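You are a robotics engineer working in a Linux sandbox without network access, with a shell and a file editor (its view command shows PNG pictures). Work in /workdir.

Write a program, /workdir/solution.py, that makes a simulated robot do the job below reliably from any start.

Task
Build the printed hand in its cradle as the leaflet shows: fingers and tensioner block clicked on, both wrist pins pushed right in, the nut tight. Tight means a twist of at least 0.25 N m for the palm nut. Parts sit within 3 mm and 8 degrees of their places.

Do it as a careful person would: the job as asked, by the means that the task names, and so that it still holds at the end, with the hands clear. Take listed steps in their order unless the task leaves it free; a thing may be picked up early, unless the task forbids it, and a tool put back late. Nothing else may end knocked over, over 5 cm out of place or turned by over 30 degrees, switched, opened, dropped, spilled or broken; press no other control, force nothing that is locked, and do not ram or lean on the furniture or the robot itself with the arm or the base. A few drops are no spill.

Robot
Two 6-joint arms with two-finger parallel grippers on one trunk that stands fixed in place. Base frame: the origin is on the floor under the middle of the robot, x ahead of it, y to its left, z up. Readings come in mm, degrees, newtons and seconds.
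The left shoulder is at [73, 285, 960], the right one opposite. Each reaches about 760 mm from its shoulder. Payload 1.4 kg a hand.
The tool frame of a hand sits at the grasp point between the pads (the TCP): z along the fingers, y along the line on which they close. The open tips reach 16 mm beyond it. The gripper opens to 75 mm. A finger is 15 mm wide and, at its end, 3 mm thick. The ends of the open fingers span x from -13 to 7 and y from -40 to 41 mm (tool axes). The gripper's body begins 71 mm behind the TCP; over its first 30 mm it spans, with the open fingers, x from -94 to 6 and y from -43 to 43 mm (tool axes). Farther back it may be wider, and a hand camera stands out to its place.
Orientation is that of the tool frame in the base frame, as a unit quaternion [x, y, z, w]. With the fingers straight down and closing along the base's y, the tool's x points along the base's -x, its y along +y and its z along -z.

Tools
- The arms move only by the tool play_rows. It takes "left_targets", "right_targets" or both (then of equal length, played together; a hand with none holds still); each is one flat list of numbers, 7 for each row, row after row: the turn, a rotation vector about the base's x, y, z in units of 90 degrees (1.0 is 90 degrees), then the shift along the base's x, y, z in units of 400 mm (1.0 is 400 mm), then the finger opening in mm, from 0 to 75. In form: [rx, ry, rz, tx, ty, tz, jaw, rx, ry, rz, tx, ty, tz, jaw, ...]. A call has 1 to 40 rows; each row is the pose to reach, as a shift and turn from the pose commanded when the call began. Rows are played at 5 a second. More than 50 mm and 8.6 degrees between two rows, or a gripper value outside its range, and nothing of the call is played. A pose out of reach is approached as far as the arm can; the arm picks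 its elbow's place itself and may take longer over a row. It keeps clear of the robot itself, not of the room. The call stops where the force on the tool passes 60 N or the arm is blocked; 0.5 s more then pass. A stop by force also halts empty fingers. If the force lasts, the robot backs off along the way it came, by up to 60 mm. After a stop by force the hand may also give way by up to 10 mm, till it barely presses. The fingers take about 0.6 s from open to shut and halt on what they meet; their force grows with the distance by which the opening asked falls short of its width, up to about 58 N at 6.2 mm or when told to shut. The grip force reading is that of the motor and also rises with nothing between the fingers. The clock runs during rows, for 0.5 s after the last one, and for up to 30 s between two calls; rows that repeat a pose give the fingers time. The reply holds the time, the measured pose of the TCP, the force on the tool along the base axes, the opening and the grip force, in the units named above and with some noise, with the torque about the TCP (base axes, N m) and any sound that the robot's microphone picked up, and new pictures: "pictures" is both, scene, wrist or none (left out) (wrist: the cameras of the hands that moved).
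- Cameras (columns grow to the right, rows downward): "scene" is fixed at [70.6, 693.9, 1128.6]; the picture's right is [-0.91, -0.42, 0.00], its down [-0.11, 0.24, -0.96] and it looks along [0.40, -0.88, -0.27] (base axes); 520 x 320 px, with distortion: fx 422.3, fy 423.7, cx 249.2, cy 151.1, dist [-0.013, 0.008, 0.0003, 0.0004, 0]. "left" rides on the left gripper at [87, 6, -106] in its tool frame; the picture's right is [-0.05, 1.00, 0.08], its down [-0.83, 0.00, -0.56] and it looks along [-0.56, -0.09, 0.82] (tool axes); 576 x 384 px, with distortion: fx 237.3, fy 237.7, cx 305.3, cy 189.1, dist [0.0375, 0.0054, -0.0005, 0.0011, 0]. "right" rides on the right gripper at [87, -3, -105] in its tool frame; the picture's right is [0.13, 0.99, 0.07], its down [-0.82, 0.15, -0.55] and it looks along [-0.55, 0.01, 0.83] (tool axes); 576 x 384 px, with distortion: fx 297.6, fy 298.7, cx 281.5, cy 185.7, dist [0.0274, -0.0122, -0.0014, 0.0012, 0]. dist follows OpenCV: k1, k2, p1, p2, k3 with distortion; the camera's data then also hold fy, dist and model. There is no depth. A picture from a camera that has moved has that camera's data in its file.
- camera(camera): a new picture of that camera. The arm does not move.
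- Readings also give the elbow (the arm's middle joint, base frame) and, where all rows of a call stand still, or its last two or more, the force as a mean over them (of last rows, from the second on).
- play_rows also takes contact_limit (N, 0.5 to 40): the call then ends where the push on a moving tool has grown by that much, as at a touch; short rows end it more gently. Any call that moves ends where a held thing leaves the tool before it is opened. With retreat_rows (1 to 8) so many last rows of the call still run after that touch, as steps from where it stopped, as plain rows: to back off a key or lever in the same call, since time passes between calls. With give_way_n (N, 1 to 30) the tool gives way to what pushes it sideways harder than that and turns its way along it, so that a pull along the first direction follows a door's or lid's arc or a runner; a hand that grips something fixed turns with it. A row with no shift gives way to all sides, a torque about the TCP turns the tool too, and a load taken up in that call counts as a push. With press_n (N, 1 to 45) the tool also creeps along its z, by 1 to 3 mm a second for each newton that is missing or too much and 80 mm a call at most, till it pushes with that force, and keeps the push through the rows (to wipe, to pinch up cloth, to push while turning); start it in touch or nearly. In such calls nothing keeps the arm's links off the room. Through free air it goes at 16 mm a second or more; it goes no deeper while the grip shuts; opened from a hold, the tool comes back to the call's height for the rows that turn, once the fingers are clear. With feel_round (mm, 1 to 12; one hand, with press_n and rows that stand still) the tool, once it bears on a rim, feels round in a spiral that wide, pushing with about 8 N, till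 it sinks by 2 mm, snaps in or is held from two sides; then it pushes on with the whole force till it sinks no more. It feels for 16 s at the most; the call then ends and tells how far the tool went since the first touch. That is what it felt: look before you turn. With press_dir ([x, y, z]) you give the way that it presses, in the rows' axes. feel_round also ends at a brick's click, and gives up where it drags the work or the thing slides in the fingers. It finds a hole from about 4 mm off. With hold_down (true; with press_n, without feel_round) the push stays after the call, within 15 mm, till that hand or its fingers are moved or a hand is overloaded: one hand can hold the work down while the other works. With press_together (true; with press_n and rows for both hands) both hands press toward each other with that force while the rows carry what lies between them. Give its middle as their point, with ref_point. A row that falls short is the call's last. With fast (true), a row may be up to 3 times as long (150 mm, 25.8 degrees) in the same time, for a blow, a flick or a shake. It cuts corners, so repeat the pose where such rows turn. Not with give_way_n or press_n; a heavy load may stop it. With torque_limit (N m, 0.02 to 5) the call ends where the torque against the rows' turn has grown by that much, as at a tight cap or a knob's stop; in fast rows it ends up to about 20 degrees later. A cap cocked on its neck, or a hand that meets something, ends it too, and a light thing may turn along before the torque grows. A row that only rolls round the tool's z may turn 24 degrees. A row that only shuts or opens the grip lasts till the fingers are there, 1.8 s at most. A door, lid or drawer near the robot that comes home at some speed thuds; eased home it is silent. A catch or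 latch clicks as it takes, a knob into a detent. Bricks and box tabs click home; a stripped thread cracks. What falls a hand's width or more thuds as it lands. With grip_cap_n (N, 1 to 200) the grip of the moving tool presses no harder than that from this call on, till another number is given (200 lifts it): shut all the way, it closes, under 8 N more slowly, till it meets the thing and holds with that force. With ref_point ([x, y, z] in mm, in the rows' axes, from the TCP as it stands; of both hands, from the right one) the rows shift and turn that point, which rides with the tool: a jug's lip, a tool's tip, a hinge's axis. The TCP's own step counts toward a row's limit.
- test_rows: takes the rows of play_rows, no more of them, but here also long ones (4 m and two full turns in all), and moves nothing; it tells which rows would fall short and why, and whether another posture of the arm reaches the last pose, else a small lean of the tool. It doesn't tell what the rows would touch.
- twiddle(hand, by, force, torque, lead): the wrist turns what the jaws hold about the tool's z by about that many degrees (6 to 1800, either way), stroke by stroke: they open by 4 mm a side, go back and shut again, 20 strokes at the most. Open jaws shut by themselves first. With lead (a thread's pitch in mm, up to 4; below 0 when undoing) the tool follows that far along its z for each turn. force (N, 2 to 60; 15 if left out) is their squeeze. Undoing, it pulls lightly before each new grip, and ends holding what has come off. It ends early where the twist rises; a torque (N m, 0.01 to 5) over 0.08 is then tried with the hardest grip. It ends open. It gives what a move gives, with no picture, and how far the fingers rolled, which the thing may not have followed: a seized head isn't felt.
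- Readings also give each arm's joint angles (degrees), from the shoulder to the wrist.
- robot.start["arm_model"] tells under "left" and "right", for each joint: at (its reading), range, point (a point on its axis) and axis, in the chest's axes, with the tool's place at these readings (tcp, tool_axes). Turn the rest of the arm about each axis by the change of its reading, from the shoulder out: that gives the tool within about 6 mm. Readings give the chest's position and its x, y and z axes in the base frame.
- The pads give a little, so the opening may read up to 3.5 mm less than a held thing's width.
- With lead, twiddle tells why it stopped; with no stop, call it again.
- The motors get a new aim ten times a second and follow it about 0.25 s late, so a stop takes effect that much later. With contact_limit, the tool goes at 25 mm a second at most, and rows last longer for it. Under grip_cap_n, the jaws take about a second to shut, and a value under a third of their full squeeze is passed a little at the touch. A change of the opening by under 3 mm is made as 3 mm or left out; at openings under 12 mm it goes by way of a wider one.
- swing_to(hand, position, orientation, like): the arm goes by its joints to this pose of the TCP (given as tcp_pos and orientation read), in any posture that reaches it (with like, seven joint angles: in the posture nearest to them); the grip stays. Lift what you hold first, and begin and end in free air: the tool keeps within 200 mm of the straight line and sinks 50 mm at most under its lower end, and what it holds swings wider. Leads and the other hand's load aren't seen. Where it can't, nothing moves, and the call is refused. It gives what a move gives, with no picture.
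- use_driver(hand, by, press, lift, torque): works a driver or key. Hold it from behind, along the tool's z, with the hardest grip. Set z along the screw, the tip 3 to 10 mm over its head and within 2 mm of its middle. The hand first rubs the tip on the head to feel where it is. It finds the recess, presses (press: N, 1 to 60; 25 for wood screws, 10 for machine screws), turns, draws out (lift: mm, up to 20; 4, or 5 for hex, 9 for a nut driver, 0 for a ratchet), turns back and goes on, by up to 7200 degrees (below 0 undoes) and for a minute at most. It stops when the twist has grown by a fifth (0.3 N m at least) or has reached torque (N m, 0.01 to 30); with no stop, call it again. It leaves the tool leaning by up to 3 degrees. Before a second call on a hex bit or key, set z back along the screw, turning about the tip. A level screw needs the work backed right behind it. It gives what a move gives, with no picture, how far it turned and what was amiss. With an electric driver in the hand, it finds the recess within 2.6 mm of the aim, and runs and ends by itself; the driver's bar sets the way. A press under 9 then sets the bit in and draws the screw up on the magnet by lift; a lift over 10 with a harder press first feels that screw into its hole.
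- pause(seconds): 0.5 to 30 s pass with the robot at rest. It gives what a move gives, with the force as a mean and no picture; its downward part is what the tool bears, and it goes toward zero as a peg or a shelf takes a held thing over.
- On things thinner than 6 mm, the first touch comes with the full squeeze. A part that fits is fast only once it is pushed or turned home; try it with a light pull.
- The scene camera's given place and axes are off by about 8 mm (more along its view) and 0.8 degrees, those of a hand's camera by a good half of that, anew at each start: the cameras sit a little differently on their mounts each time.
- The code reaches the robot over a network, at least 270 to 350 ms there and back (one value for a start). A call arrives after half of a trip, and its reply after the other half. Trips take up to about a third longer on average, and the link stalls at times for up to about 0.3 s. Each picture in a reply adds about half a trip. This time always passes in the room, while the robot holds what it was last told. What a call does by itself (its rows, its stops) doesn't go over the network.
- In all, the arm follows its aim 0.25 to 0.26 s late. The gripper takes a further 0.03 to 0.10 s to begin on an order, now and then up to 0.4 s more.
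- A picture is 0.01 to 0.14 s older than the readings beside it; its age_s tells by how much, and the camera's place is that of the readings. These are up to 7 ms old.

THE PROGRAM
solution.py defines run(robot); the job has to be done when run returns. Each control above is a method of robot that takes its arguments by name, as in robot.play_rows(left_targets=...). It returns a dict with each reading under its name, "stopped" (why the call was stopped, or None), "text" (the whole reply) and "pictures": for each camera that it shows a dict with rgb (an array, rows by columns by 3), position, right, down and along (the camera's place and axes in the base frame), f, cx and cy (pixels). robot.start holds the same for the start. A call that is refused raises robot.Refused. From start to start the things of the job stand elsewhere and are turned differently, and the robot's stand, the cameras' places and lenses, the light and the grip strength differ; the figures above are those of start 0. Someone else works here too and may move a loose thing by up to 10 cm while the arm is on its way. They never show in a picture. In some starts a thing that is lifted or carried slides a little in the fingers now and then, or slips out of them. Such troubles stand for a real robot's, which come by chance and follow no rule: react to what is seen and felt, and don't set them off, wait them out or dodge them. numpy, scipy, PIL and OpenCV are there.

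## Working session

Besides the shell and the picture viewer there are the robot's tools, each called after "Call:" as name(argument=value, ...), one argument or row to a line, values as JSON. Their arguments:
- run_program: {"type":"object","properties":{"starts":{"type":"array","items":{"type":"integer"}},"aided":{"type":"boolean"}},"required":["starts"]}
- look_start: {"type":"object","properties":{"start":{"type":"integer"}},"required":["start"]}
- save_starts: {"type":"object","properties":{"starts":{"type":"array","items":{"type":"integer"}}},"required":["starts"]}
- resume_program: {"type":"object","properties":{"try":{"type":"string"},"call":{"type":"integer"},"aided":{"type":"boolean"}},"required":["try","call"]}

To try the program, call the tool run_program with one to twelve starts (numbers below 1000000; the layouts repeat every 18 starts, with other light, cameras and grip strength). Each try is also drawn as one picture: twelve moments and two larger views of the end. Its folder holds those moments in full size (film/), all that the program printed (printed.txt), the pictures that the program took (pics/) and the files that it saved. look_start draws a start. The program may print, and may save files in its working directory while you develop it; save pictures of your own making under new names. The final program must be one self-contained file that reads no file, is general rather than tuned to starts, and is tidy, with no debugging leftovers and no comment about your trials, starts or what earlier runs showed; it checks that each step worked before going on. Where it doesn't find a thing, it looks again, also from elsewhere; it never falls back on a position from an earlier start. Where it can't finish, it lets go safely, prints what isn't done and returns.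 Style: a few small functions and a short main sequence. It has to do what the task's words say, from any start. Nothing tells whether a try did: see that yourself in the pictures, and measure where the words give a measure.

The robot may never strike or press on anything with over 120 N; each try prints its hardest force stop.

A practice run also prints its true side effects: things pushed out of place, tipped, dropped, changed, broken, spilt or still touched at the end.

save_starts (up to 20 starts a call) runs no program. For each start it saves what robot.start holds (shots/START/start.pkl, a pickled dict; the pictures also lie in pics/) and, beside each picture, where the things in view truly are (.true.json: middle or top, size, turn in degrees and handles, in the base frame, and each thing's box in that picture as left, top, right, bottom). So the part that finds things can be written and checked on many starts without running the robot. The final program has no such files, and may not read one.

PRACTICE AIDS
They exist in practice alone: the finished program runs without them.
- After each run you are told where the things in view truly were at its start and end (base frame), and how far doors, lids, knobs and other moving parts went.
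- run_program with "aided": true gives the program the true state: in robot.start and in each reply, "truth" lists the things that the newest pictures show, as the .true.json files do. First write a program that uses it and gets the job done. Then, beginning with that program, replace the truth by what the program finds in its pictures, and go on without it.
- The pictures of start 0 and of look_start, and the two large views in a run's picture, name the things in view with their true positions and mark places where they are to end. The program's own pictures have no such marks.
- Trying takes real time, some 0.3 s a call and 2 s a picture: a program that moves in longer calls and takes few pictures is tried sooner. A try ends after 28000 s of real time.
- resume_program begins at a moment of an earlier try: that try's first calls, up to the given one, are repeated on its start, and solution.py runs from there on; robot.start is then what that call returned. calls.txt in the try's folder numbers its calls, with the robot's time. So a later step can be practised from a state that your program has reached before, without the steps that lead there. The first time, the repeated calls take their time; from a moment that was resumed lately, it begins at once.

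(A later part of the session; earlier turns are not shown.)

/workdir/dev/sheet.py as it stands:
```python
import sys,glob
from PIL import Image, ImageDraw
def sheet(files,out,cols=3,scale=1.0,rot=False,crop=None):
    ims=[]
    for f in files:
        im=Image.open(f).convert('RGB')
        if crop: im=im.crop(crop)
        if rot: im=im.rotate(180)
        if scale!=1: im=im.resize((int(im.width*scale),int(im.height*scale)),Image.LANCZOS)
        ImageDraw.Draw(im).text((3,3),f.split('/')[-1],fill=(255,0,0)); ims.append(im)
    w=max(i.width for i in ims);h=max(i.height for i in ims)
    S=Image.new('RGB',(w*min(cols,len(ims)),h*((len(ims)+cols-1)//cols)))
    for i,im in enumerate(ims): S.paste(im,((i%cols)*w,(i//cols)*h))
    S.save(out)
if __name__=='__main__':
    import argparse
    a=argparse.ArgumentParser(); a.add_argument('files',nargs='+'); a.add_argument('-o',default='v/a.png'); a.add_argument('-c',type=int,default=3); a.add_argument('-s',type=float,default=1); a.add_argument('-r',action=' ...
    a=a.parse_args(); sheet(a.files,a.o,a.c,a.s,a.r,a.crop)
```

View /workdir/v/a.png

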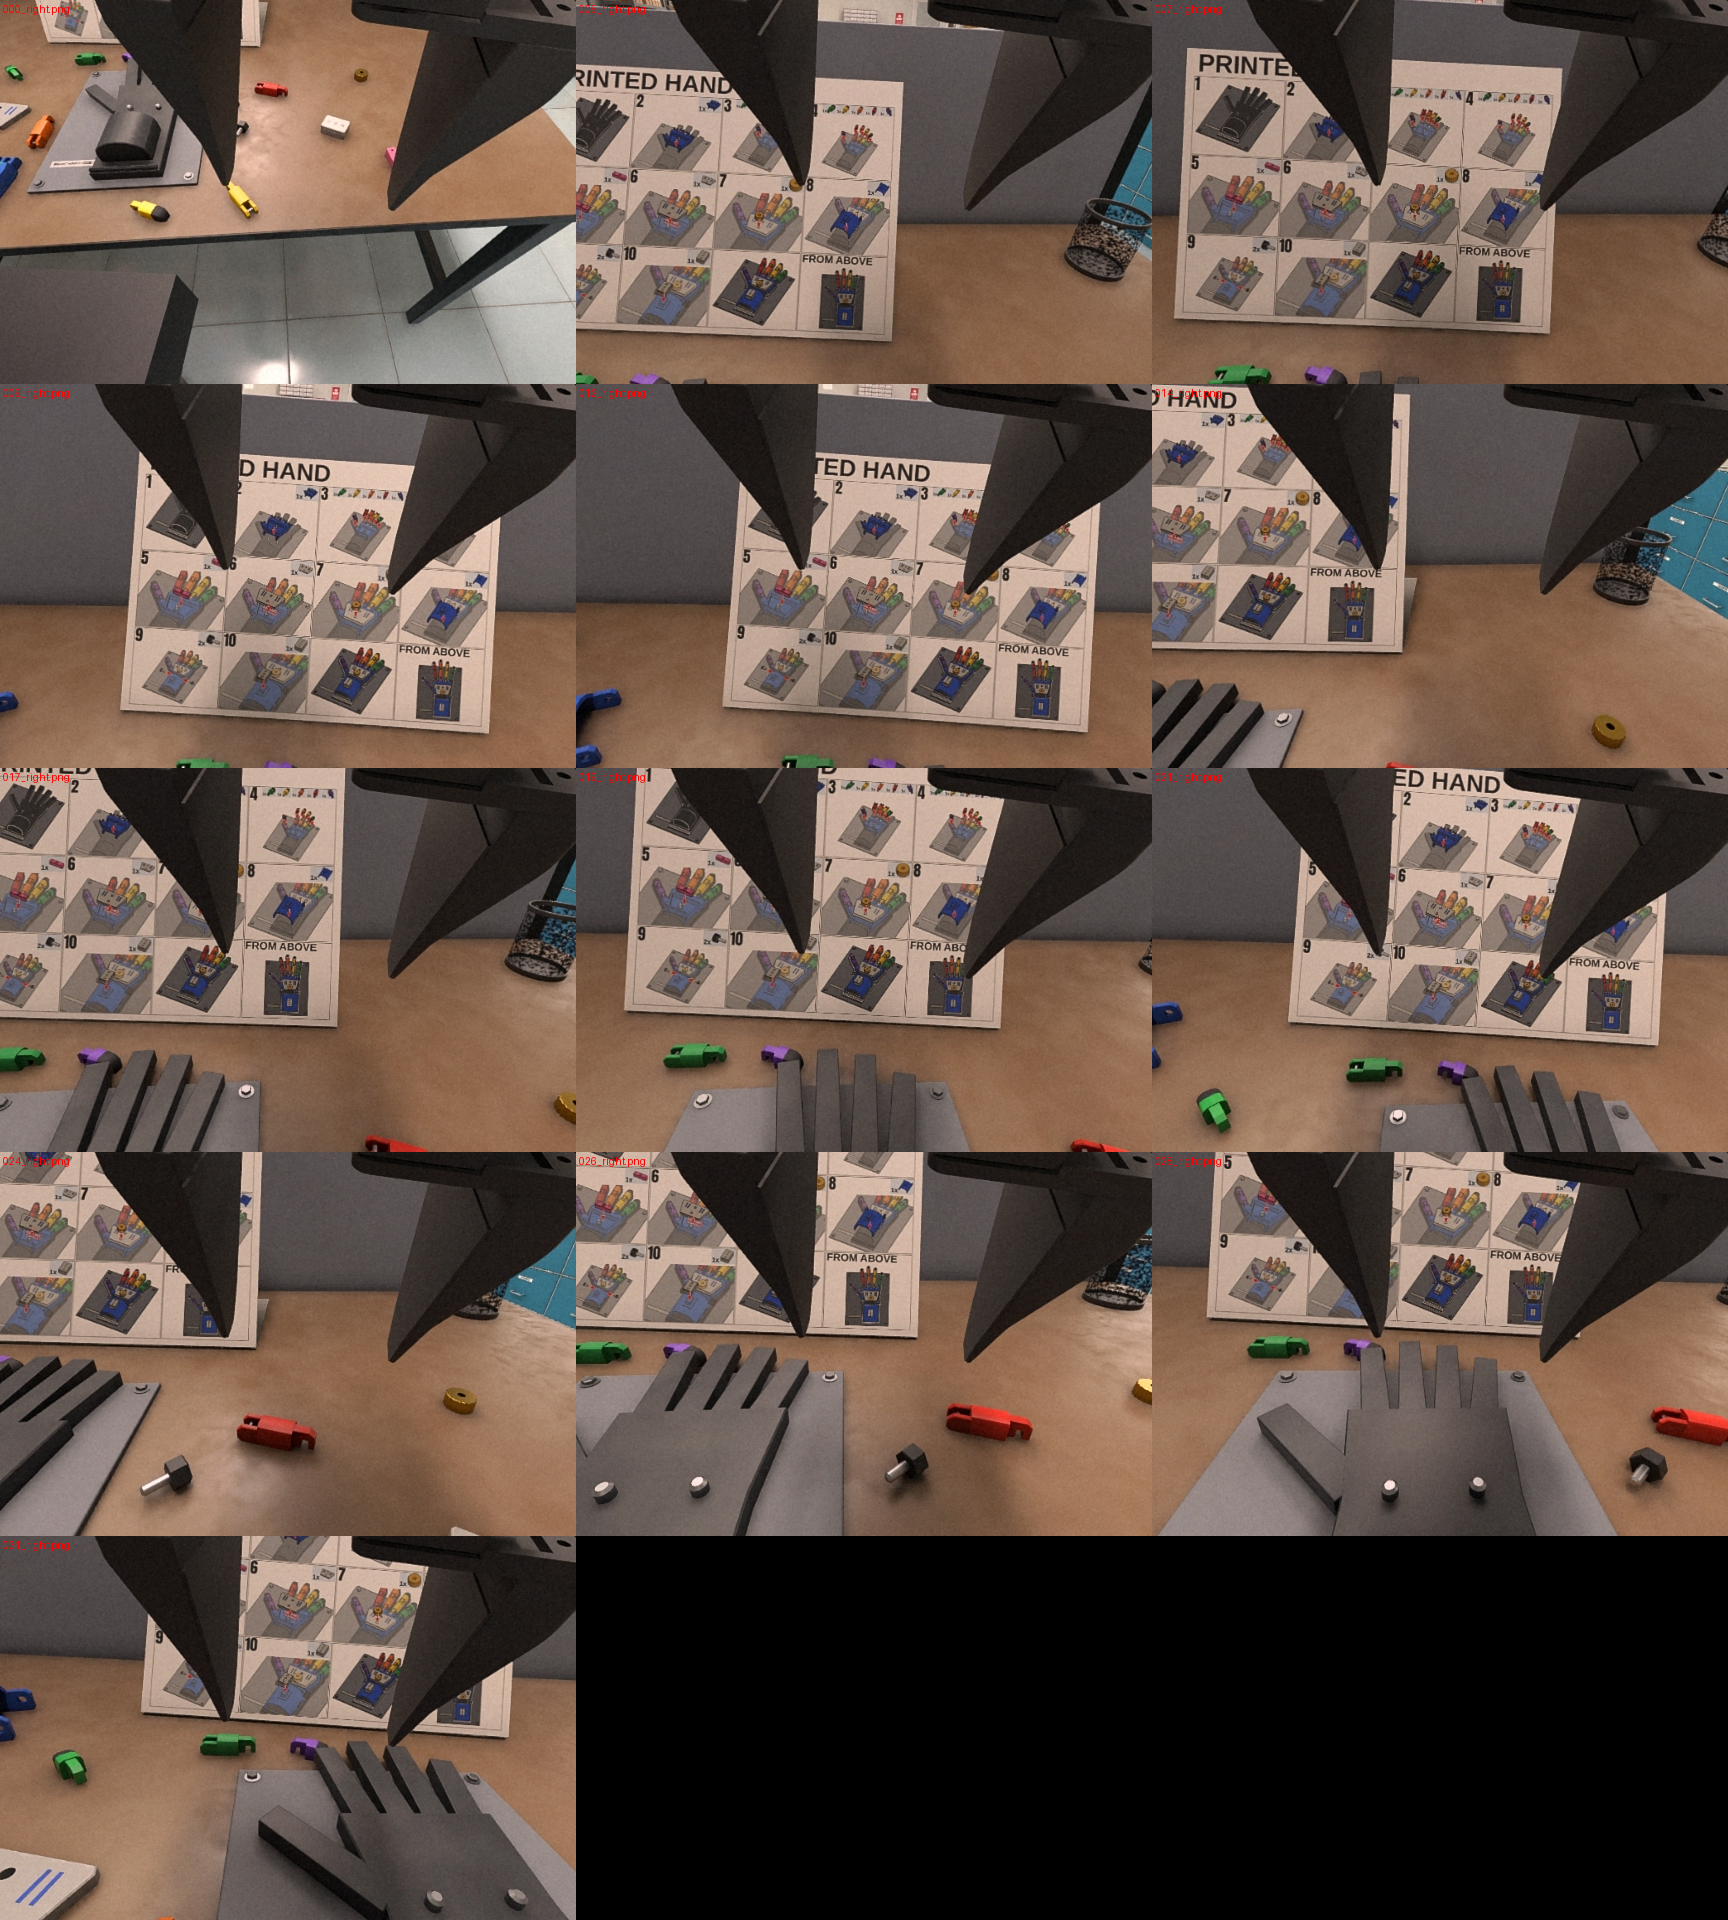

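```bash
cd /workdir; python3 - <<'E'
import pickle,numpy as np
L=pickle.load(open('runs/003_start0/log.pkl','rb'))
for i in (0,3):
    print('\n'.join(l for l in L[i]['prev']['text'].split('\n') if not l.startswith('left'))); print(L[i]['prev'].keys())
from scipy.spatial.transform import Rotation as Rot
np.set_printoptions(suppress=True,precision=2,linewidth=150)
def zero(m):
    q=np.array(m['at']);P=np.array(m['point']);A=np.array(m['axis']);tcp=np.array(m['tcp']);T=np.array(m['tool_axes'])
    for j in range(7):
        if j==2: continue
        R=Rot.from_rotvec(-A[j]/np.linalg.norm(A[j])*q[j],degrees=True); o=P[j].copy()
        P[j+1:]=R.apply(P[j+1:]-o)+o if j<6 else P[j+1:]; A[j+1:]=R.apply(A[j+1:]) if j<6 else A[j+1:]; tcp=R.apply(tcp-o)+o; T=R.apply(T)
    return P,A,tcp,T
for s in (0,5):
  d=pickle.load(open(f'shots/{s}/start.pkl','rb'))
  print(d['chest position'],d['chest axes'])
  for h in ('left','right'):
    P,A,t,T=zero(d['arm_model'][h]); print(h); print(np.hstack([P,A]),t,T.ravel())
E
python3 dev/sheet.py -r -s 3 -c 1 --crop 60 30 470 330 runs/003_start0/pics/009_right.png
```

```text
t: 7.0
right_tcp_pos: [580.6, -410.1, 1025.2]
right_orientation: [-0.003, 0.962, -0.004, 0.273]
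right_ft_force: [-2.3, 0.7, 1.8]
right_wrist_torque: [-0.05, -0.05, 0.02]
right_opening: 74.9
right_gripper_force: 0.0
right_joint angles: [-13.0, 54.6, 0.0, 15.3, 79.0, 83.5, -11.5]
right_elbow: [289.0, -353.0, 1113.1]
right hand out of reach, approached as far as the arm can: row 6 (row 6: the arm can't take that pose from this posture; short by 24.0 mm and 1.0 degrees)
right joints allow a turn about the tool's z of: [130.0, -10.0]
chest position: [0.1, 0.1, 960.1]
chest axes: [[1.0, 0.0, 0.0], [0.0, 1.0, 0.0], [0.0, 0.0, 1.0]]
dict_keys(['stopped', 'text', 't', 'left_tcp_pos', 'left_orientation', 'left_ft_force', 'left_wrist_torque', 'left_opening', 'left_gripper_force', 'left_joint angles', 'left_elbow', 'right_tcp_pos', 'right_orientation', 'right_ft_force', 'right_wrist_torque', 'right_opening', 'right_gripper_force', 'right_joint angles', 'right_elbow', 'right hand out of reach, approached as far as the arm can', "right joints allow a turn about the tool's z of", 'chest position', 'chest axes', 'truth'])
t: 12.4
right_tcp_pos: [576.1, -168.1, 1023.5]
right_orientation: [-0.002, 0.962, 0.004, 0.274]
right_ft_force: [-2.6, -0.9, -0.1]
right_wrist_torque: [0.04, -0.09, 0.07]
right_opening: 74.9
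right_gripper_force: 0.0
right_joint angles: [15.6, 54.3, 0.0, 16.5, 78.3, 97.6, 13.3]
right_elbow: [286.0, -237.1, 1114.1]
right hand out of reach, approached as far as the arm can: row 1 (row 1: the arm can't take that pose from this posture; short by 9.0 mm and 0.0 degrees)
right joints allow a turn about the tool's z of: [100.0, -10.0]
chest position: [0.1, 0.1, 960.1]
chest axes: [[1.0, 0.0, 0.0], [0.0, 1.0, 0.0], [0.0, 0.0, 1.0]]
dict_keys(['stopped', 'text', 't', 'left_tcp_pos', 'left_orientation', 'left_ft_force', 'left_wrist_torque', 'left_opening', 'left_gripper_force', 'left_joint angles', 'left_elbow', 'right_tcp_pos', 'right_orientation', 'right_ft_force', 'right_wrist_torque', 'right_opening', 'right_gripper_force', 'right_joint angles', 'right_elbow', 'right hand out of reach, approached as far as the arm can', "right joints allow a turn about the tool's z of", 'chest position', 'chest axes', 'truth'])
[0.1, 0.1, 960.1] [[1.0, 0.0, 0.0], [0.0, 1.0, 0.0], [0.0, 0.0, 1.0]]
left
[[ 60.   300.   -40.9    0.     0.    -1.  ]
 [ 80.02 299.94   0.    -0.     1.     0.  ]
 [ 80.02 299.94   0.     0.     0.     0.  ]
 [ 80.03 299.98 264.02  -0.     1.     0.  ]
 [ 20.09 300.   508.95  -0.     1.     0.  ]
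 [-19.42 300.01 582.96  -1.     0.     0.  ]
 [ 20.06 264.71 582.96   0.     1.     0.  ]] [ 64.08 133.71 582.93] [ 1. -0. -0.  0. -0.  1. -0. -1. -0.]
right
[[  60.   -300.    -40.9     0.      0.      1.  ]
 [  80.05 -299.98   -0.     -0.      1.      0.  ]
 [  80.05 -299.98   -0.      0.      0.      0.  ]
 [  79.97 -299.99  263.98   -0.      1.     -0.  ]
 [  19.98 -299.98  509.07   -0.      1.      0.  ]
 [ -19.47 -299.97  583.04    1.      0.     -0.  ]
 [  20.04 -264.63  583.11   -0.      1.     -0.  ]] [  63.98 -133.7   583.1 ] [ 1. -0. -0. -0. -0. -1. -0.  1. -0.]
[-0.1, -0.1, 960.0] [[1.0, 0.0, 0.0], [0.0, 1.0, 0.0], [0.0, 0.0, 1.0]]
left
[[ 60.   300.   -40.9    0.     0.    -1.  ]
 [ 80.02 299.94   0.    -0.     1.     0.  ]
 [ 80.02 299.94   0.     0.     0.     0.  ]
 [ 79.98 300.04 264.02  -0.     1.    -0.  ]
 [ 19.99 299.95 509.    -0.     1.    -0.  ]
 [-19.49 300.02 583.04  -1.     0.    -0.  ]
 [ 20.02 264.75 583.04  -0.     1.     0.  ]] [ 64.   133.7  582.98] [ 1. -0. -0.  0. -0.  1.  0. -1. -0.]
right
[[  60.   -300.    -40.9     0.      0.      1.  ]
 [  79.96 -299.95   -0.      0.      1.      0.  ]
 [  79.96 -299.95   -0.      0.      0.      0.  ]
 [  79.98 -299.98  264.      0.      1.      0.  ]
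 [  19.98 -300.    509.01    0.      1.      0.  ]
 [ -19.57 -299.94  582.97    1.     -0.      0.  ]
 [  19.96 -264.6   583.04    0.      1.      0.  ]] [  63.93 -133.66  583.07] [ 1. -0.  0.  0.  0. -1.  0.  1.  0.]
```

View /workdir/v/a.png

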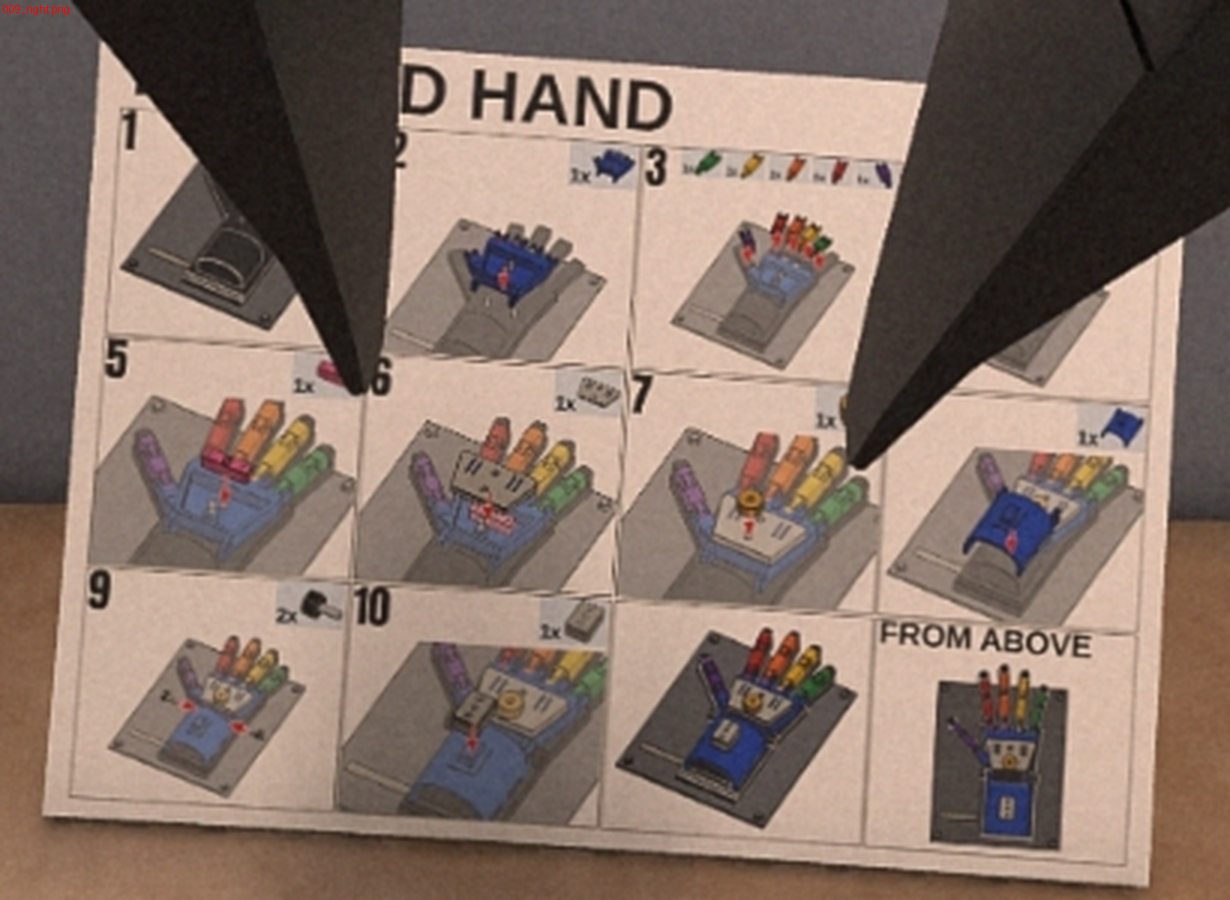

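```bash
cd /workdir; python3 - <<'E'
import pickle,numpy as np,json,cv2
from scipy.spatial.transform import Rotation as Rot
from scipy.optimize import least_squares
np.set_printoptions(suppress=True,precision=1,linewidth=150)
def proj(p,R,o,X):
    K=np.array([[p['f'],0,p['cx']],[0,p['fy'],p['cy']],[0,0,1]])
    Y=(X-o)@R
    return cv2.projectPoints(Y,np.zeros(3),np.zeros(3),K,np.array(p['dist'],float))[0][:,0]
for s in range(18):
  d=pickle.load(open(f'shots/{s}/start.pkl','rb'))
  for h in ('left','right'):
    p=d['pictures'][h]; R=np.array([p['right'],p['down'],p['along']]).T; o=p['position']
    t=[x for x in json.load(open(f'shots/{s}/pics/000_{h}.true.json'))['things'] if 'box' in x and x['box'][0]>0 and x['box'][1]>0 and x['box'][2]<575]
    if len(t)<7: continue
    X=np.array([x['centre'] for x in t]); U=np.array([[(x['box'][0]+x['box'][2])/2,(x['box'][1]+x['box'][3])/2] for x in t])
    tcp=np.array(d[h+'_tcp_pos'])
    def f(x):
        E=Rot.from_rotvec(x[:3],degrees=True).as_matrix()
        return (proj(p,E@R,tcp+E@(o-tcp)+x[3:],X)-U).ravel()
    r=least_squares(f,np.zeros(6),loss='cauchy',f_scale=3);r=least_squares(f,r.x,loss='cauchy',f_scale=1)
    print(s,h,len(t),'rot',r.x[:3],'shift',r.x[3:],'res %.1f'%np.median(abs(r.fun)),'raw %.1f'%np.median(abs(f(np.zeros(6)))),d[h+'_joint angles'])
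E
```

```text
0 left 12 rot [-1.1  1.   3.9] shift [-4.6 -1.5 -0.5] res 0.6 raw 5.9 [50.1, 29.1, 0.0, 67.2, 83.4, 89.6, 49.8]
0 right 9 rot [ 5.4 -1.6 -4.8] shift [ 20.8  26.2 -21.5] res 0.5 raw 14.4 [-59.2, 2.1, 0.0, 102.2, 75.3, 90.6, -59.1]
1 left 11 rot [ 4.1 -0.5  0.3] shift [ 6.  13.4 -9.2] res 0.4 raw 18.1 [54.4, 38.0, 0.0, 53.7, 86.4, 90.3, 54.2]
1 right 9 rot [ 2.1 -3.   1.2] shift [-1.6  5.5 -7.3] res 0.6 raw 10.1 [-28.9, 9.8, 0.0, 89.2, 80.7, 90.7, -28.6]
2 left 7 rot [ 2.   5.8 -2.7] shift [30.9  0.2  5.4] res 0.4 raw 5.9 [49.9, 28.9, 0.0, 67.0, 83.6, 89.7, 49.7]
2 right 10 rot [-0.6 -1.2  1.5] shift [ 5.1 -2.6 -2.2] res 0.5 raw 2.7 [-23.2, 5.8, 0.0, 97.9, 76.5, 90.0, -23.0]
3 left 8 rot [ 2.6 -0.4 -0. ] shift [ -1.    7.  -13.3] res 0.9 raw 8.2 [49.9, 28.3, 0.0, 71.3, 80.0, 90.3, 49.7]
3 right 12 rot [-1.1 -2.5 -3.9] shift [-5.6 -2.3  7.1] res 0.5 raw 12.5 [-15.8, -0.8, 0.0, 94.5, 86.6, 90.4, -16.4]
4 right 15 rot [-0.  -2.6 -0.7] shift [ 0.4 -2.6 -8.1] res 0.5 raw 5.0 [-13.4, -3.3, 0.0, 110.2, 73.2, 89.6, -13.9]
5 left 11 rot [ 2.3 -2.3 -1.2] shift [ 2.9 -0.5 -2.4] res 0.5 raw 6.4 [53.4, 35.8, 0.0, 59.1, 84.5, 90.3, 53.2]
5 right 11 rot [ 0.5 -1.1  3.4] shift [-3.7  3.6 -9.3] res 0.5 raw 7.3 [-22.2, 0.2, 0.0, 106.6, 72.9, 90.0, -22.0]
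6 left 7 rot [ 3.1 -0.8 -0.3] shift [-3.   3.3 19.8] res 0.2 raw 5.2 [0.2, 4.4, 0.0, 90.3, 85.4, 90.4, -0.3]
6 right 11 rot [-0.6 -3.2 -0.2] shift [  5.9 -18.7 -18.4] res 0.4 raw 9.2 [-57.7, 1.9, 0.0, 93.0, 84.7, 90.5, -57.5]
7 left 10 rot [ 0.6 -3.3 -0.3] shift [  3.6 -11.7  -1.7] res 0.8 raw 8.9 [-11.3, 1.2, 0.0, 102.8, 76.7, 89.6, -11.9]
8 left 11 rot [-0.  -1.9  4.2] shift [ -4.1 -10.8   0.2] res 0.4 raw 8.4 [49.8, 28.2, 0.0, 70.5, 81.0, 89.6, 49.5]
8 right 9 rot [ 4.7  0.  -3.4] shift [ 5.   2.8 -3. ] res 0.5 raw 9.1 [-58.5, 3.3, 0.0, 103.2, 73.4, 90.4, -58.4]
9 right 13 rot [ 1.7 -1.3  4.5] shift [0.9 3.1 2.4] res 0.3 raw 11.7 [-59.3, 1.8, 0.0, 101.4, 75.9, 90.8, -59.2]
10 left 8 rot [ 1.3  3.4 -0.4] shift [5.5 6.1 2. ] res 0.6 raw 7.5 [49.7, 28.3, 0.0, 68.2, 83.1, 89.6, 49.5]
10 right 15 rot [ 0.2  2.5 -3.5] shift [ 3.1 -0.3 -2.9] res 0.5 raw 9.9 [-2.7, 2.8, 0.0, 92.9, 84.0, 89.6, -3.2]
11 left 12 rot [-0.8 -3.   0.8] shift [2.4 2.3 6.4] res 0.3 raw 7.5 [17.4, 15.3, 0.0, 89.2, 76.6, 89.7, 17.4]
11 right 12 rot [-2.1  2.5 -0.6] shift [ 7.  -6.1 12. ] res 0.4 raw 10.0 [43.5, 15.3, 0.0, 88.6, 75.7, 90.3, 43.3]
12 left 8 rot [2.8 2.1 1.4] shift [-3.9  8.8  7.7] res 0.6 raw 13.0 [31.6, 16.7, 0.0, 84.9, 77.8, 90.2, 31.6]
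12 right 12 rot [ 3.1 -6.7 -3.8] shift [ 6.6  6.1 -6.4] res 0.5 raw 15.0 [26.5, 8.0, 0.0, 95.9, 76.8, 89.7, 26.5]
13 right 13 rot [ 0.2  0.7 -0.7] shift [-3.3 -3.4  1.3] res 0.5 raw 4.4 [-12.1, 7.3, 0.0, 96.8, 75.6, 89.6, -12.6]
14 left 10 rot [-2.1 -2.4  0.7] shift [-2.7 -5.7 -2.3] res 0.3 raw 8.0 [-43.5, 4.1, 0.0, 101.1, 74.6, 90.6, -43.3]
15 left 8 rot [-0.9 -4.5 -1.2] shift [-18.1 -14.6  -4.9] res 1.0 raw 11.4 [54.3, 38.0, 0.0, 54.6, 87.0, 89.6, 54.0]
15 right 8 rot [-0.1 -1.6  2.9] shift [ 26.3 -17.4   7.9] res 0.5 raw 14.1 [-21.1, 10.6, 0.0, 89.7, 80.3, 90.5, -20.8]
16 left 11 rot [ 4.  -2.5 -1.3] shift [-3.3 -5.6 -5.5] res 0.8 raw 4.8 [51.4, 31.6, 0.0, 65.5, 82.4, 89.5, 51.3]
16 right 12 rot [ 1.7 -1.5 -0.6] shift [ 13.2  -0.7 -11.2] res 0.7 raw 6.5 [-24.1, 0.8, 0.0, 105.9, 73.3, 89.8, -23.8]
17 left 10 rot [-1.8 -0.2  1.5] shift [-3.7 -3.7 -5.7] res 0.5 raw 4.3 [49.8, 28.4, 0.0, 69.9, 81.6, 89.6, 49.6]
17 right 12 rot [-1.6 -2.6  4. ] shift [ -6.9 -16.7   3.1] res 0.4 raw 7.7 [-58.8, 1.5, 0.0, 92.2, 86.1, 90.5, -58.6]
```

```bash
cd /workdir
cat > dev/base0.py <<'E'
import numpy as np, pickle, time
from scipy.spatial.transform import Rotation as Rot
DOWN=Rot.from_quat([0,1,0,0])
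def ori(yaw=0,pitch=0,roll=0):
    return Rot.from_euler('z',yaw,degrees=True)*Rot.from_euler('y',-pitch,degrees=True)*Rot.from_euler('x',roll,degrees=True)*DOWN
def ik(side,p,R):
    sg=1 if side=='right' else -1
    M=R.as_matrix(); x,z=M[:,0],M[:,2]
    W=np.array(p)-166.3*z-44*x-[60,-300*sg,960]
    ph=np.arctan2(W[1],W[0]); r=np.array([np.cos(ph),np.sin(ph),0]); n=np.array([-r[1],r[0],0])
    b=z-n*(z@n); b/=np.linalg.norm(b); a=np.cross(n,b)
    q5=np.arccos(sg*(z@n)); q6=sg*np.arctan2(np.cross(a,x)@z,a@x)
    J=W-74*b-20*r; u,v=J@r,J[2]; d=np.hypot(u,v); l1,l2=264,np.hypot(60,245)
    if d>l1+l2-.01: return None
    e=np.arccos((d*d-l1*l1-l2*l2)/(2*l1*l2)); q1=np.arctan2(u,v)-np.arctan2(l2*np.sin(e),l1+l2*np.cos(e)); q3=e+np.arctan2(60,245)
    q4=(np.arctan2(b@r,b[2])-q1-q3+np.pi)%(2*np.pi)-np.pi
    return np.degrees([sg*ph,q1,q3,q4,q5,q6])
LO=np.array([-140,-80,32,-84,10,-114]);HI=np.array([140,110,165,85,170,114])
def ok(side,p,R):
    q=ik(side,p,R); return q is not None and (q>LO).all() and (q<HI).all()
LOG=[]
class Arm:
    def __init__(s,robot,name):
        s.r=robot; s.n=name; s.last=robot.start
        s.p=np.array(robot.start[name+'_tcp_pos'],float); s.R=Rot.from_quat(robot.start[name+'_orientation']); s.jaw=75.
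    def pos(s): return np.array(s.last[s.n+'_tcp_pos'],float)
    def rot(s): return Rot.from_quat(s.last[s.n+'_orientation'])
    def rep(s,r,verbose=False):
        s.last=r
        print(s.n,'cmd',s.p.round(1),'err',(s.pos()-s.p).round(1),(s.rot()*s.R.inv()).as_rotvec(degrees=True).round(1),'F',r[s.n+'_ft_force'],'open',r[s.n+'_opening'],'t',r['t'],r['stopped'])
        for l in r['text'].split('\n'):
            if verbose or not l.startswith(('t:','left_','right_','chest','left joints','right joints')): print('   ',l)
        return r
    def swing(s,p,R):
        r=s.r.swing_to(hand=s.n,position=[float(x) for x in p],orientation=[float(x) for x in R.as_quat()])
        s.p=np.array(p,float); s.R=R
        return s.rep(r)
    def go(s,p=None,R=None,jaw=None,step=35,hold=0,verbose=False,**kw):
        p=s.p if p is None else np.array(p,float); R=s.R if R is None else R
        if jaw is not None: s.jaw=jaw
        dv=(R*s.R.inv()).as_rotvec(degrees=True); dp=p-s.p
        n=int(max(1,np.ceil(np.linalg.norm(dp)/step),np.ceil(np.linalg.norm(dv)/7)))
        rows=[]
        for i in list(range(1,n+1))+[n]*hold: rows+=list(dv*i/n/90)+list(dp*i/n/400)+[s.jaw]
        r=s.r.play_rows(**{s.n+'_targets':[float(x) for x in rows]},**kw)
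        s.p=p; s.R=R
        return s.rep(r,verbose)
    def shot(s,tag='',cam=None):
        r=s.r.camera(camera=cam or s.n); r['tag']=tag; r['cmd']=(s.p,s.R.as_quat()); r['prev']={k:v for k,v in s.last.items() if k!='pictures'}; LOG.append(r); return r
def save(): pickle.dump(LOG,open('log.pkl','wb'))
E
python3 - <<'E'
exec(open('dev/base0.py').read())
import cv2
for s in range(18):
    d=pickle.load(open(f'shots/{s}/start.pkl','rb')); o=[]
    for h in ('left','right'):
        if s<2: print(ik(h,d[h+'_tcp_pos'],Rot.from_quat(d[h+'_orientation'])).round(1),d[h+'_joint angles'])
        p=d['pictures'][h]
        g=cv2.cvtColor(p['rgb'],cv2.COLOR_RGB2GRAY).astype(np.float32)
        m=lambda g:np.hypot(cv2.Sobel(g,-1,1,0),cv2.Sobel(g,-1,0,1))
        a=m(g);b=m(cv2.GaussianBlur(g,(0,0),2)); k=b>np.percentile(b,99)
        R=Rot.from_quat(d[h+'_orientation']).inv()
        o.append('%s sharp %.2f noise %.1f f %d cam %s along %s roll %.0f'%(h[0],np.percentile(a[k]/b[k],90),np.median(abs(g-cv2.GaussianBlur(g,(0,0),2)))*1.48,p['f'],R.apply(p['position']-d[h+'_tcp_pos']).round(0),R.apply(p['along']).round(2),np.degrees(R.apply(p['right'])[0])))
    print(s,*o)
E
```

```text
[50.1 29.2 67.1 83.4 89.6 49.8] [50.1, 29.1, 0.0, 67.2, 83.4, 89.6, 49.8]
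[-59.1   2.2 102.1  75.4  90.6 -59.1] [-59.2, 2.1, 0.0, 102.2, 75.3, 90.6, -59.1]
0 l sharp 2.09 noise 2.5 f 237 cam [  87.    5. -107.] along [-0.56 -0.09  0.82] roll -3 r sharp 2.72 noise 3.0 f 297 cam [  87.   -3. -105.] along [-0.55  0.02  0.83] roll 7
[54.4 38.  53.7 86.4 90.2 54.2] [54.4, 38.0, 0.0, 53.7, 86.4, 90.3, 54.2]
[-28.9   9.8  89.3  80.7  90.7 -28.6] [-28.9, 9.8, 0.0, 89.2, 80.7, 90.7, -28.6]
1 l sharp 2.55 noise 2.0 f 256 cam [  79.    7. -107.] along [-0.6  -0.12  0.79] roll -12 r sharp 2.22 noise 1.3 f 246 cam [  81.  -12. -104.] along [-0.65  0.11  0.75] roll 5
2 l sharp 3.22 noise 2.0 f 266 cam [  84.    5. -107.] along [-0.63 -0.08  0.77] roll -3 r sharp 2.04 noise 2.2 f 263 cam [  80.   -9. -106.] along [-0.57  0.1   0.81] roll 6
3 l sharp 2.65 noise 1.3 f 237 cam [  78.   11. -107.] along [-0.58 -0.03  0.81] roll -3 r sharp 2.63 noise 1.8 f 245 cam [  88.  -10. -105.] along [-0.54  0.06  0.84] roll 5
4 l sharp 3.25 noise 2.3 f 238 cam [  83.    6. -107.] along [-0.61 -0.03  0.79] roll -1 r sharp 2.12 noise 1.8 f 245 cam [  84.   -2. -106.] along [-0.55  0.04  0.84] roll 5
5 l sharp 2.48 noise 1.3 f 258 cam [  85.    6. -104.] along [-0.59 -0.12  0.8 ] roll -4 r sharp 3.11 noise 2.5 f 290 cam [  86.   -7. -106.] along [-0.67  0.07  0.74] roll 8
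6 l sharp 2.20 noise 2.3 f 243 cam [  83.   11. -104.] along [-0.66 -0.05  0.75] roll -6 r sharp 2.03 noise 2.1 f 248 cam [  83.  -11. -102.] along [-0.62  0.03  0.78] roll 8
7 l sharp 3.04 noise 1.9 f 278 cam [  78.    9. -103.] along [-0.64 -0.04  0.77] roll -6 r sharp 2.91 noise 2.9 f 305 cam [  83.   -6. -108.] along [-0.65  0.04  0.76] roll 4
8 l sharp 2.96 noise 1.4 f 272 cam [  79.    4. -103.] along [-0.61 -0.08  0.79] roll -4 r sharp 2.58 noise 1.8 f 246 cam [  83.   -3. -107.] along [-0.6   0.04  0.8 ] roll 1
9 l sharp 2.87 noise 1.3 f 261 cam [  85.    4. -102.] along [-0.67 -0.09  0.74] roll -6 r sharp 2.72 noise 1.8 f 264 cam [  80.   -3. -105.] along [-0.62  0.05  0.79] roll 8
10 l sharp 2.34 noise 1.5 f 241 cam [  84.    5. -107.] along [-0.56 -0.1   0.82] roll -3 r sharp 2.04 noise 1.9 f 271 cam [  86.  -12. -103.] along [-0.6   0.04  0.8 ] roll 3
11 l sharp 2.64 noise 1.8 f 255 cam [  84.   11. -103.] along [-0.57 -0.01  0.82] roll -1 r sharp 2.88 noise 1.6 f 304 cam [  89.  -10. -108.] along [-0.58  0.04  0.81] roll 10
12 l sharp 3.03 noise 2.8 f 287 cam [  79.   11. -104.] along [-0.67 -0.09  0.74] roll -3 r sharp 2.94 noise 2.9 f 265 cam [  89.  -15. -107.] along [-0.64  0.03  0.77] roll 0
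13 l sharp 2.90 noise 3.1 f 266 cam [  82.    9. -108.] along [-0.64 -0.12  0.76] roll -12 r sharp 2.67 noise 1.5 f 264 cam [  85.   -3. -106.] along [-0.56  0.04  0.83] roll 2
14 l sharp 2.79 noise 1.5 f 262 cam [  77.    5. -103.] along [-0.67 -0.07  0.74] roll -10 r sharp 3.09 noise 1.1 f 280 cam [  84.  -11. -102.] along [-0.55  0.05  0.83] roll 7
15 l sharp 2.78 noise 1.6 f 269 cam [  75.    9. -103.] along [-0.63 -0.1   0.77] roll -9 r sharp 3.08 noise 1.5 f 248 cam [  82.   -5. -105.] along [-0.67  0.06  0.74] roll 5
16 l sharp 2.67 noise 1.5 f 273 cam [  79.    9. -107.] along [-0.59 -0.06  0.81] roll -9 r sharp 2.27 noise 1.9 f 254 cam [  88.   -4. -107.] along [-0.59  0.    0.81] roll 7
17 l sharp 3.15 noise 1.6 f 260 cam [  84.   12. -108.] along [-0.63 -0.09  0.77] roll -10 r sharp 2.43 noise 2.5 f 305 cam [  84.   -5. -104.] along [-0.6   0.09  0.79] roll 6
```

```bash
cd /workdir; cat dev/base0.py - > solution.py <<'E'
def orbit(A,tag,c,h,views,fwd=0):
    sg=1 if A.n=='right' else -1
    ph=np.degrees(np.arctan2(c[1]+300*sg,c[0]-60))
    first=True
    for yaw,pitch,roll in views:
        O=ori(ph+yaw,pitch,roll); p=np.array(c,float)+[0,0,h]+Rot.from_euler('z',ph+yaw,degrees=True).apply([fwd,0,0])
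        up=p+[0,0,50]
        if not(ok(A.n,p,O) and ok(A.n,up,O)): print('skip',tag,yaw,pitch,roll); continue
        try: A.swing(up,O)
        except A.r.Refused as e: print('refused',e); continue
        A.go(p,hold=2); A.shot(tag); A.go(up)
V=[(-110,35,0),(-110,0,0),(-70,40,0),(-55,15,0),(-25,45,0),(0,0,0),(0,-22,0),(25,45,0),(55,15,0),(70,40,0),(110,0,0),(110,35,0),(90,-25,0)]
def run(robot):
    R=Arm(robot,'right'); L=Arm(robot,'left')
    T=robot.start['truth']; z=T[0]['foot_top_z'][0]
    def at(i): return T[i]['centre'][:2]+[z]
    if abs(T[0]['centre'][0]-301)<3:
        print(robot.test_rows(right_targets=[0,0,0,0.1,0,0,75,0,0,0,1.5,0,0,75]))
        L.go([330,250,1000])
        orbit(R,'cradle',[450,-290,z],150,V,20)
        orbit(R,'ylink',at(12),55,V)
        orbit(R,'ytip',at(13),55,V)
        orbit(R,'pin',at(4),60,V)
        orbit(R,'bar',at(1),55,V)
        orbit(R,'block',[432,-585,z],55,V)
    else:
        orbit(L,'palm',at(0),85,V,15)
        orbit(L,'cover',at(2),85,V)
        orbit(L,'cradle',[450,230,z],150,V,20)
        orbit(L,'ttip',at(7),70,V[1::2])
        orbit(L,'rlink',at(8),55,V)
    save()
E
```

```text
(no output)
```

Call:
run_program(
  starts=[0,7],
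  aided=true,
)

```text
start 0: the program ran to its end; ended at 282 s after 238 calls; force stops 0; side effects: none; picture: runs/004_start0/film.png
truly, at the start (base frame, mm): printed palm middle [301.0, -71.0, 761.0], turned -76.0 degrees; tendon bar middle [381.0, -658.0, 750.0], turned -165.0 degrees; palm cover middle [454.0, -21.0, 747.0], turned -97.0 degrees; forearm cuff middle [618.0, 162.0, 769.0], turned -154.0 degrees; wrist pin middle [435.0, -423.0, 751.0], turned 164.0 degrees; wrist pin middle [496.0, -397.0, 751.0], turned -48.0 degrees; thumb link middle [323.0, 97.0, 751.0], turned 57.0 degrees; thumb tip middle [618.0, -189.0, 751.0], turned 121.0 degrees; finger link middle [539.0, -462.0, 751.0], turned -23.0 degrees; finger tip middle [488.0, 114.0, 751.0], turned 56.0 degrees; finger link middle [416.0, -121.0, 751.0], turned 94.0 degrees; finger tip middle [477.0, -737.0, 751.0], turned -156.0 degrees; finger link middle [306.0, -442.0, 751.0], turned 136.0 degrees; finger tip middle [282.0, -330.0, 751.0], turned 168.0 degrees; finger link middle [616.0, -106.0, 751.0], turned 17.0 degrees; finger tip middle [565.0, 11.0, 751.0], turned -27.0 degrees
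truly, at the end (base frame, mm): printed palm middle [301.0, -71.0, 761.0], turned -76.0 degrees; tendon bar middle [381.0, -658.0, 750.0], turned -165.0 degrees; palm cover middle [454.0, -21.0, 747.0], turned -97.0 degrees; forearm cuff middle [618.0, 162.0, 769.0], turned -154.0 degrees; wrist pin middle [435.0, -423.0, 751.0], turned 164.0 degrees; wrist pin middle [496.0, -397.0, 751.0], turned -48.0 degrees; thumb link middle [323.0, 97.0, 751.0], turned 57.0 degrees; thumb tip middle [618.0, -189.0, 751.0], turned 121.0 degrees; finger link middle [539.0, -462.0, 751.0], turned -23.0 degrees; finger tip middle [488.0, 114.0, 751.0], turned 56.0 degrees; finger link middle [416.0, -121.0, 751.0], turned 94.0 degrees; finger tip middle [477.0, -737.0, 751.0], turned -156.0 degrees; finger link middle [358.0, -509.0, 751.0], turned 108.0 degrees; finger tip middle [282.0, -330.0, 751.0], turned 168.0 degrees; finger link middle [616.0, -106.0, 751.0], turned 17.0 degrees; finger tip middle [565.0, 11.0, 751.0], turned -27.0 degrees
0.3] open 74.9 t 246.2 None
right cmd [ 432. -585.  848.] err [ -3.3   3.1 -11.4] [ 0.6  1.1 -0.2] F [-2.3, 1.5, -2.1] open 74.9 t 247.8 None
right cmd [ 432. -585.  848.] err [ 0.4 -0.5 -4.5] [ 0.9  0.1 -0.2] F [4.0, -2.5, -0.7] open 74.9 t 249.3 None
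right cmd [ 432. -585.  798.] err [ 2.9 -1.6  7.2] [ 0.1 -0.9 -0.1] F [0.6, -0.5, 1.2] open 74.9 t 251.0 None
right cmd [ 432. -585.  848.] err [-2.8  1.5 -6.8] [ 0.9  0.3 -0.3] F [-0.2, 0.2, -3.0] open 74.9 t 252.7 None
right cmd [ 432. -585.  848.] err [1.1 0.8 4.9] [-0.6 -0.4  0. ] F [-7.1, 6.3, -0.4] open 74.9 t 254.6 None
right cmd [ 432. -585.  798.] err [ 2.9 -0.3  5.9] [-0.9 -0.5  0.1] F [1.7, 0.2, 0.6] open 74.9 t 256.3 None
right cmd [ 432. -585.  848.] err [-0.9  1.3 -2.4] [-0.1  0.3  0. ] F [-4.6, 4.3, -1.1] open 74.9 t 257.9 None
skip block 0 -22 0
right cmd [ 432. -585.  848.] err [ 1.3  0.5 -5. ] [ 0.8  1.  -0.2] F [3.8, -2.8, -1.1] open 74.9 t 259.9 None
right cmd [ 432. -585.  798.] err [ 1.7 -1.9  5.9] [-0.3 -0.3 -0.3] F [-0.6, -0.3, 1.3] open 74.9 t 261.5 None
right cmd [ 432. -585.  848.] err [-1.   1.5 -7.1] [ 0.7  0.7 -0.3] F [-1.4, 1.2, -0.9] open 74.9 t 263.2 None
right cmd [ 432. -585.  848.] err [-0.9 -1.2  3.5] [-0.2 -0.5 -0.6] F [-6.1, 4.1, -1.7] open 74.9 t 264.7 None
right cmd [ 432. -585.  798.] err [ 0.8 -2.1  6.9] [-0.3 -0.6 -0.7] F [0.4, -0.4, 1.1] open 74.9 t 266.3 None
right cmd [ 432. -585.  848.] err [-3.4  2.6 -9.2] [ 0.9  0.8 -0.5] F [-1.0, 0.3, -2.0] open 74.9 t 267.9 None
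right cmd [ 432. -585.  848.] err [-1.3  0.9 -5.8] [ 0.6  1.1 -0.1] F [3.2, -4.9, -0.4] open 74.9 t 269.1 None
right cmd [ 432. -585.  798.] err [ 1.6 -2.5  7.9] [-0.9 -0.3 -0.1] F [-0.2, -0.6, 1.3] open 74.9 t 270.8 None
right cmd [ 432. -585.  848.] err [-2.3  1.6 -9.4] [ 0.6  1.1 -0.1] F [-0.1, -0.6, -1.5] open 74.9 t 272.5 None
right cmd [ 432. -585.  848.] err [-0.1  0.3  3.3] [-0.  -0.6 -0.5] F [-3.9, 2.2, -1.1] open 74.9 t 273.7 None
right cmd [ 432. -585.  798.] err [ 2.6 -0.5  6.4] [-0.4 -1.  -0.2] F [0.3, 0.0, 2.3] open 74.9 t 275.3 None
right cmd [ 432. -585.  848.] err [-2.8  3.2 -8.3] [ 0.6  0.6 -0.1] F [-0.8, 0.1, -2.2] open 74.9 t 277.0 None
skip block 110 35 0
right cmd [ 432. -585.  848.] err [-0.1  0.3  2.9] [-0.2 -0.5  0.1] F [-7.1, 2.5, 0.6] open 74.9 t 278.2 None
right cmd [ 432. -585.  798.] err [ 3.  -0.6  5.2] [-0.2 -0.7  0.1] F [-1.8, -0.4, 0.6] open 74.9 t 279.8 None
right cmd [ 432. -585.  848.] err [-2.7  2.4 -9.4] [0.6 1.  0.3] F [-3.3, 0.4, -1.7] open 74.9 t 281.5 None

start 7: the program ran to its end; ended at 202 s after 160 calls; force stops 0; side effects: none; picture: runs/004_start7/film.png
truly, at the start (base frame, mm): printed palm middle [414.0, 459.0, 764.0], turned 179.0 degrees; tendon bar middle [352.0, 36.0, 752.0], turned 95.0 degrees; palm cover middle [496.0, 575.0, 750.0], turned -6.0 degrees; forearm cuff middle [567.0, 650.0, 772.0], turned 78.0 degrees; wrist pin middle [443.0, 107.0, 753.0], turned 125.0 degrees; wrist pin middle [270.0, -13.0, 753.0], turned -49.0 degrees; thumb link middle [596.0, 154.0, 754.0], turned -89.0 degrees; thumb tip middle [391.0, 548.0, 754.0], turned 59.0 degrees; finger link middle [311.0, 553.0, 754.0], turned -124.0 degrees; finger tip middle [580.0, 84.0, 754.0], turned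 154.0 degrees; finger link middle [289.0, -132.0, 754.0], turned -167.0 degrees; finger tip middle [294.0, 84.0, 754.0], turned 28.0 degrees; finger link middle [626.0, 247.0, 754.0], turned 33.0 degrees; finger tip middle [615.0, -30.0, 754.0], turned 42.0 degrees; finger link middle [270.0, 354.0, 754.0], turned 12.0 degrees; finger tip middle [636.0, 367.0, 754.0], turned -144.0 degrees
truly, at the end (base frame, mm): printed palm middle [414.0, 459.0, 764.0], turned 179.0 degrees; palm cover middle [496.0, 575.0, 750.0], turned -6.0 degrees; forearm cuff middle [567.0, 650.0, 772.0], turned 78.0 degrees; wrist pin middle [270.0, -13.0, 753.0], turned -49.0 degrees; thumb link middle [596.0, 154.0, 754.0], turned -89.0 degrees; thumb tip middle [391.0, 548.0, 754.0], turned 59.0 degrees; finger link middle [311.0, 553.0, 754.0], turned -124.0 degrees; finger tip middle [580.0, 84.0, 754.0], turned 154.0 degrees; finger link middle [289.0, -132.0, 754.0], turned -167.0 degrees; finger tip middle [294.0, 84.0, 754.0], turned 28.0 degrees; finger link middle [626.0, 247.0, 754.0], turned 33.0 degrees; finger tip middle [615.0, -30.0, 754.0], turned 42.0 degrees; finger tip middle [636.0, 367.0, 754.0], turned -144.0 degrees; palm nut middle [465.0, -165.0, 751.0], turned 150.0 degrees; tensioner block middle [448.0, -61.0, 753.0], turned 85.0 degrees; pen pot middle [805.0, -321.0, 797.0], turned -57.0 degrees
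. ] F [-2.5, -2.6, 0.1] open 75.0 t 163.2 None
left cmd [311. 553. 800.] err [1.  1.3 4.2] [ 0.3 -0.7 -0.1] F [-0.4, 0.9, 0.4] open 75.0 t 164.9 None
left cmd [311. 553. 850.] err [-1.8 -2.4 -3.2] [-0.7  0.2 -0. ] F [-1.4, -1.2, -1.9] open 75.0 t 166.7 None
left cmd [311. 553. 850.] err [ 1.   2.3 -1.5] [ 0.   0.7 -0.1] F [3.4, 2.2, -1.6] open 75.0 t 168.2 None
left cmd [311. 553. 800.] err [0.7 1.5 3.4] [ 0.5  0.1 -0.1] F [0.3, 0.2, 1.3] open 75.0 t 169.8 None
left cmd [311. 553. 850.] err [-2.1 -3.1 -3.1] [-0.2  0.4 -0.1] F [0.9, 0.2, -1.4] open 75.0 t 171.7 None
left cmd [311. 553. 850.] err [-1.6 -0.8  2.5] [ 0.2 -0.5 -0.1] F [-4.3, -2.3, 1.2] open 75.0 t 173.3 None
left cmd [311. 553. 800.] err [0.8 1.4 4.5] [ 0.3 -0.7 -0.2] F [1.0, 0.9, 1.7] open 75.0 t 175.1 None
left cmd [311. 553. 850.] err [-2.5 -1.4 -5.4] [-0.7  0.3 -0. ] F [-0.4, 0.2, -1.9] open 75.0 t 177.0 None
skip rlink 0 -22 0
left cmd [311. 553. 850.] err [ 0.2  1.4 -1.5] [-0.4  0.3 -0. ] F [3.4, 3.6, -1.1] open 75.0 t 178.6 None
left cmd [311. 553. 800.] err [2.3 1.7 3.4] [ 0.2 -0.4 -0.1] F [-0.8, 0.0, 1.6] open 75.0 t 180.3 None
left cmd [311. 553. 850.] err [-0.9 -0.8 -4.3] [-0.2  0.2 -0.1] F [1.1, 0.2, -1.6] open 75.0 t 182.2 None
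left cmd [311. 553. 850.] err [-0.7 -2.   0.9] [ 0.3  0.  -0.3] F [-3.2, -3.5, 0.4] open 75.0 t 183.7 None
left cmd [311. 553. 800.] err [2.2 1.4 3.5] [ 0.5 -0.3 -0.3] F [1.3, 0.7, 1.2] open 75.0 t 185.4 None
left cmd [311. 553. 850.] err [-0.2 -1.5 -4.1] [-0.2  0.5 -0.3] F [-0.8, -0.4, -2.8] open 75.0 t 187.2 None
left cmd [311. 553. 850.] err [-0.7 -0.8 -2.5] [-0.9  0.4  0. ] F [3.2, 1.2, -0.1] open 75.0 t 188.4 None
left cmd [311. 553. 800.] err [2.4 0.9 3.2] [-0.1 -0.5 -0. ] F [-1.3, -0.3, 1.4] open 75.0 t 190.1 None
left cmd [311. 553. 850.] err [-1.2 -1.4 -5.6] [-0.6  0.2  0. ] F [1.3, 0.2, -1.2] open 75.0 t 191.9 None
left cmd [311. 553. 850.] err [0.5 0.6 1.9] [ 1.  -0.3 -0.2] F [-0.4, 0.2, 0.5] open 75.0 t 193.2 None
left cmd [311. 553. 800.] err [1.3 1.7 4.3] [ 0.6 -0.3 -0.2] F [-0.6, 1.1, 0.4] open 75.0 t 194.9 None
left cmd [311. 553. 850.] err [-0.7 -0.8 -4.4] [-0.5  0.6 -0.2] F [-0.1, -0.6, -2.2] open 75.0 t 196.8 None
skip rlink 110 35 0
left cmd [311. 553. 850.] err [-0.3 -0.8  1.2] [0.7 0.4 0.2] F [-1.6, -4.7, -0.6] open 75.0 t 198.0 None
left cmd [311. 553. 800.] err [1.3 2.5 3.8] [1.  0.1 0.2] F [-0.4, 0.4, 0.9] open 75.0 t 199.7 None
left cmd [311. 553. 850.] err [-0.8 -1.8 -5. ] [-0.5  0.7 -0.1] F [0.6, 1.8, -2.1] open 75.0 t 201.5 None
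```

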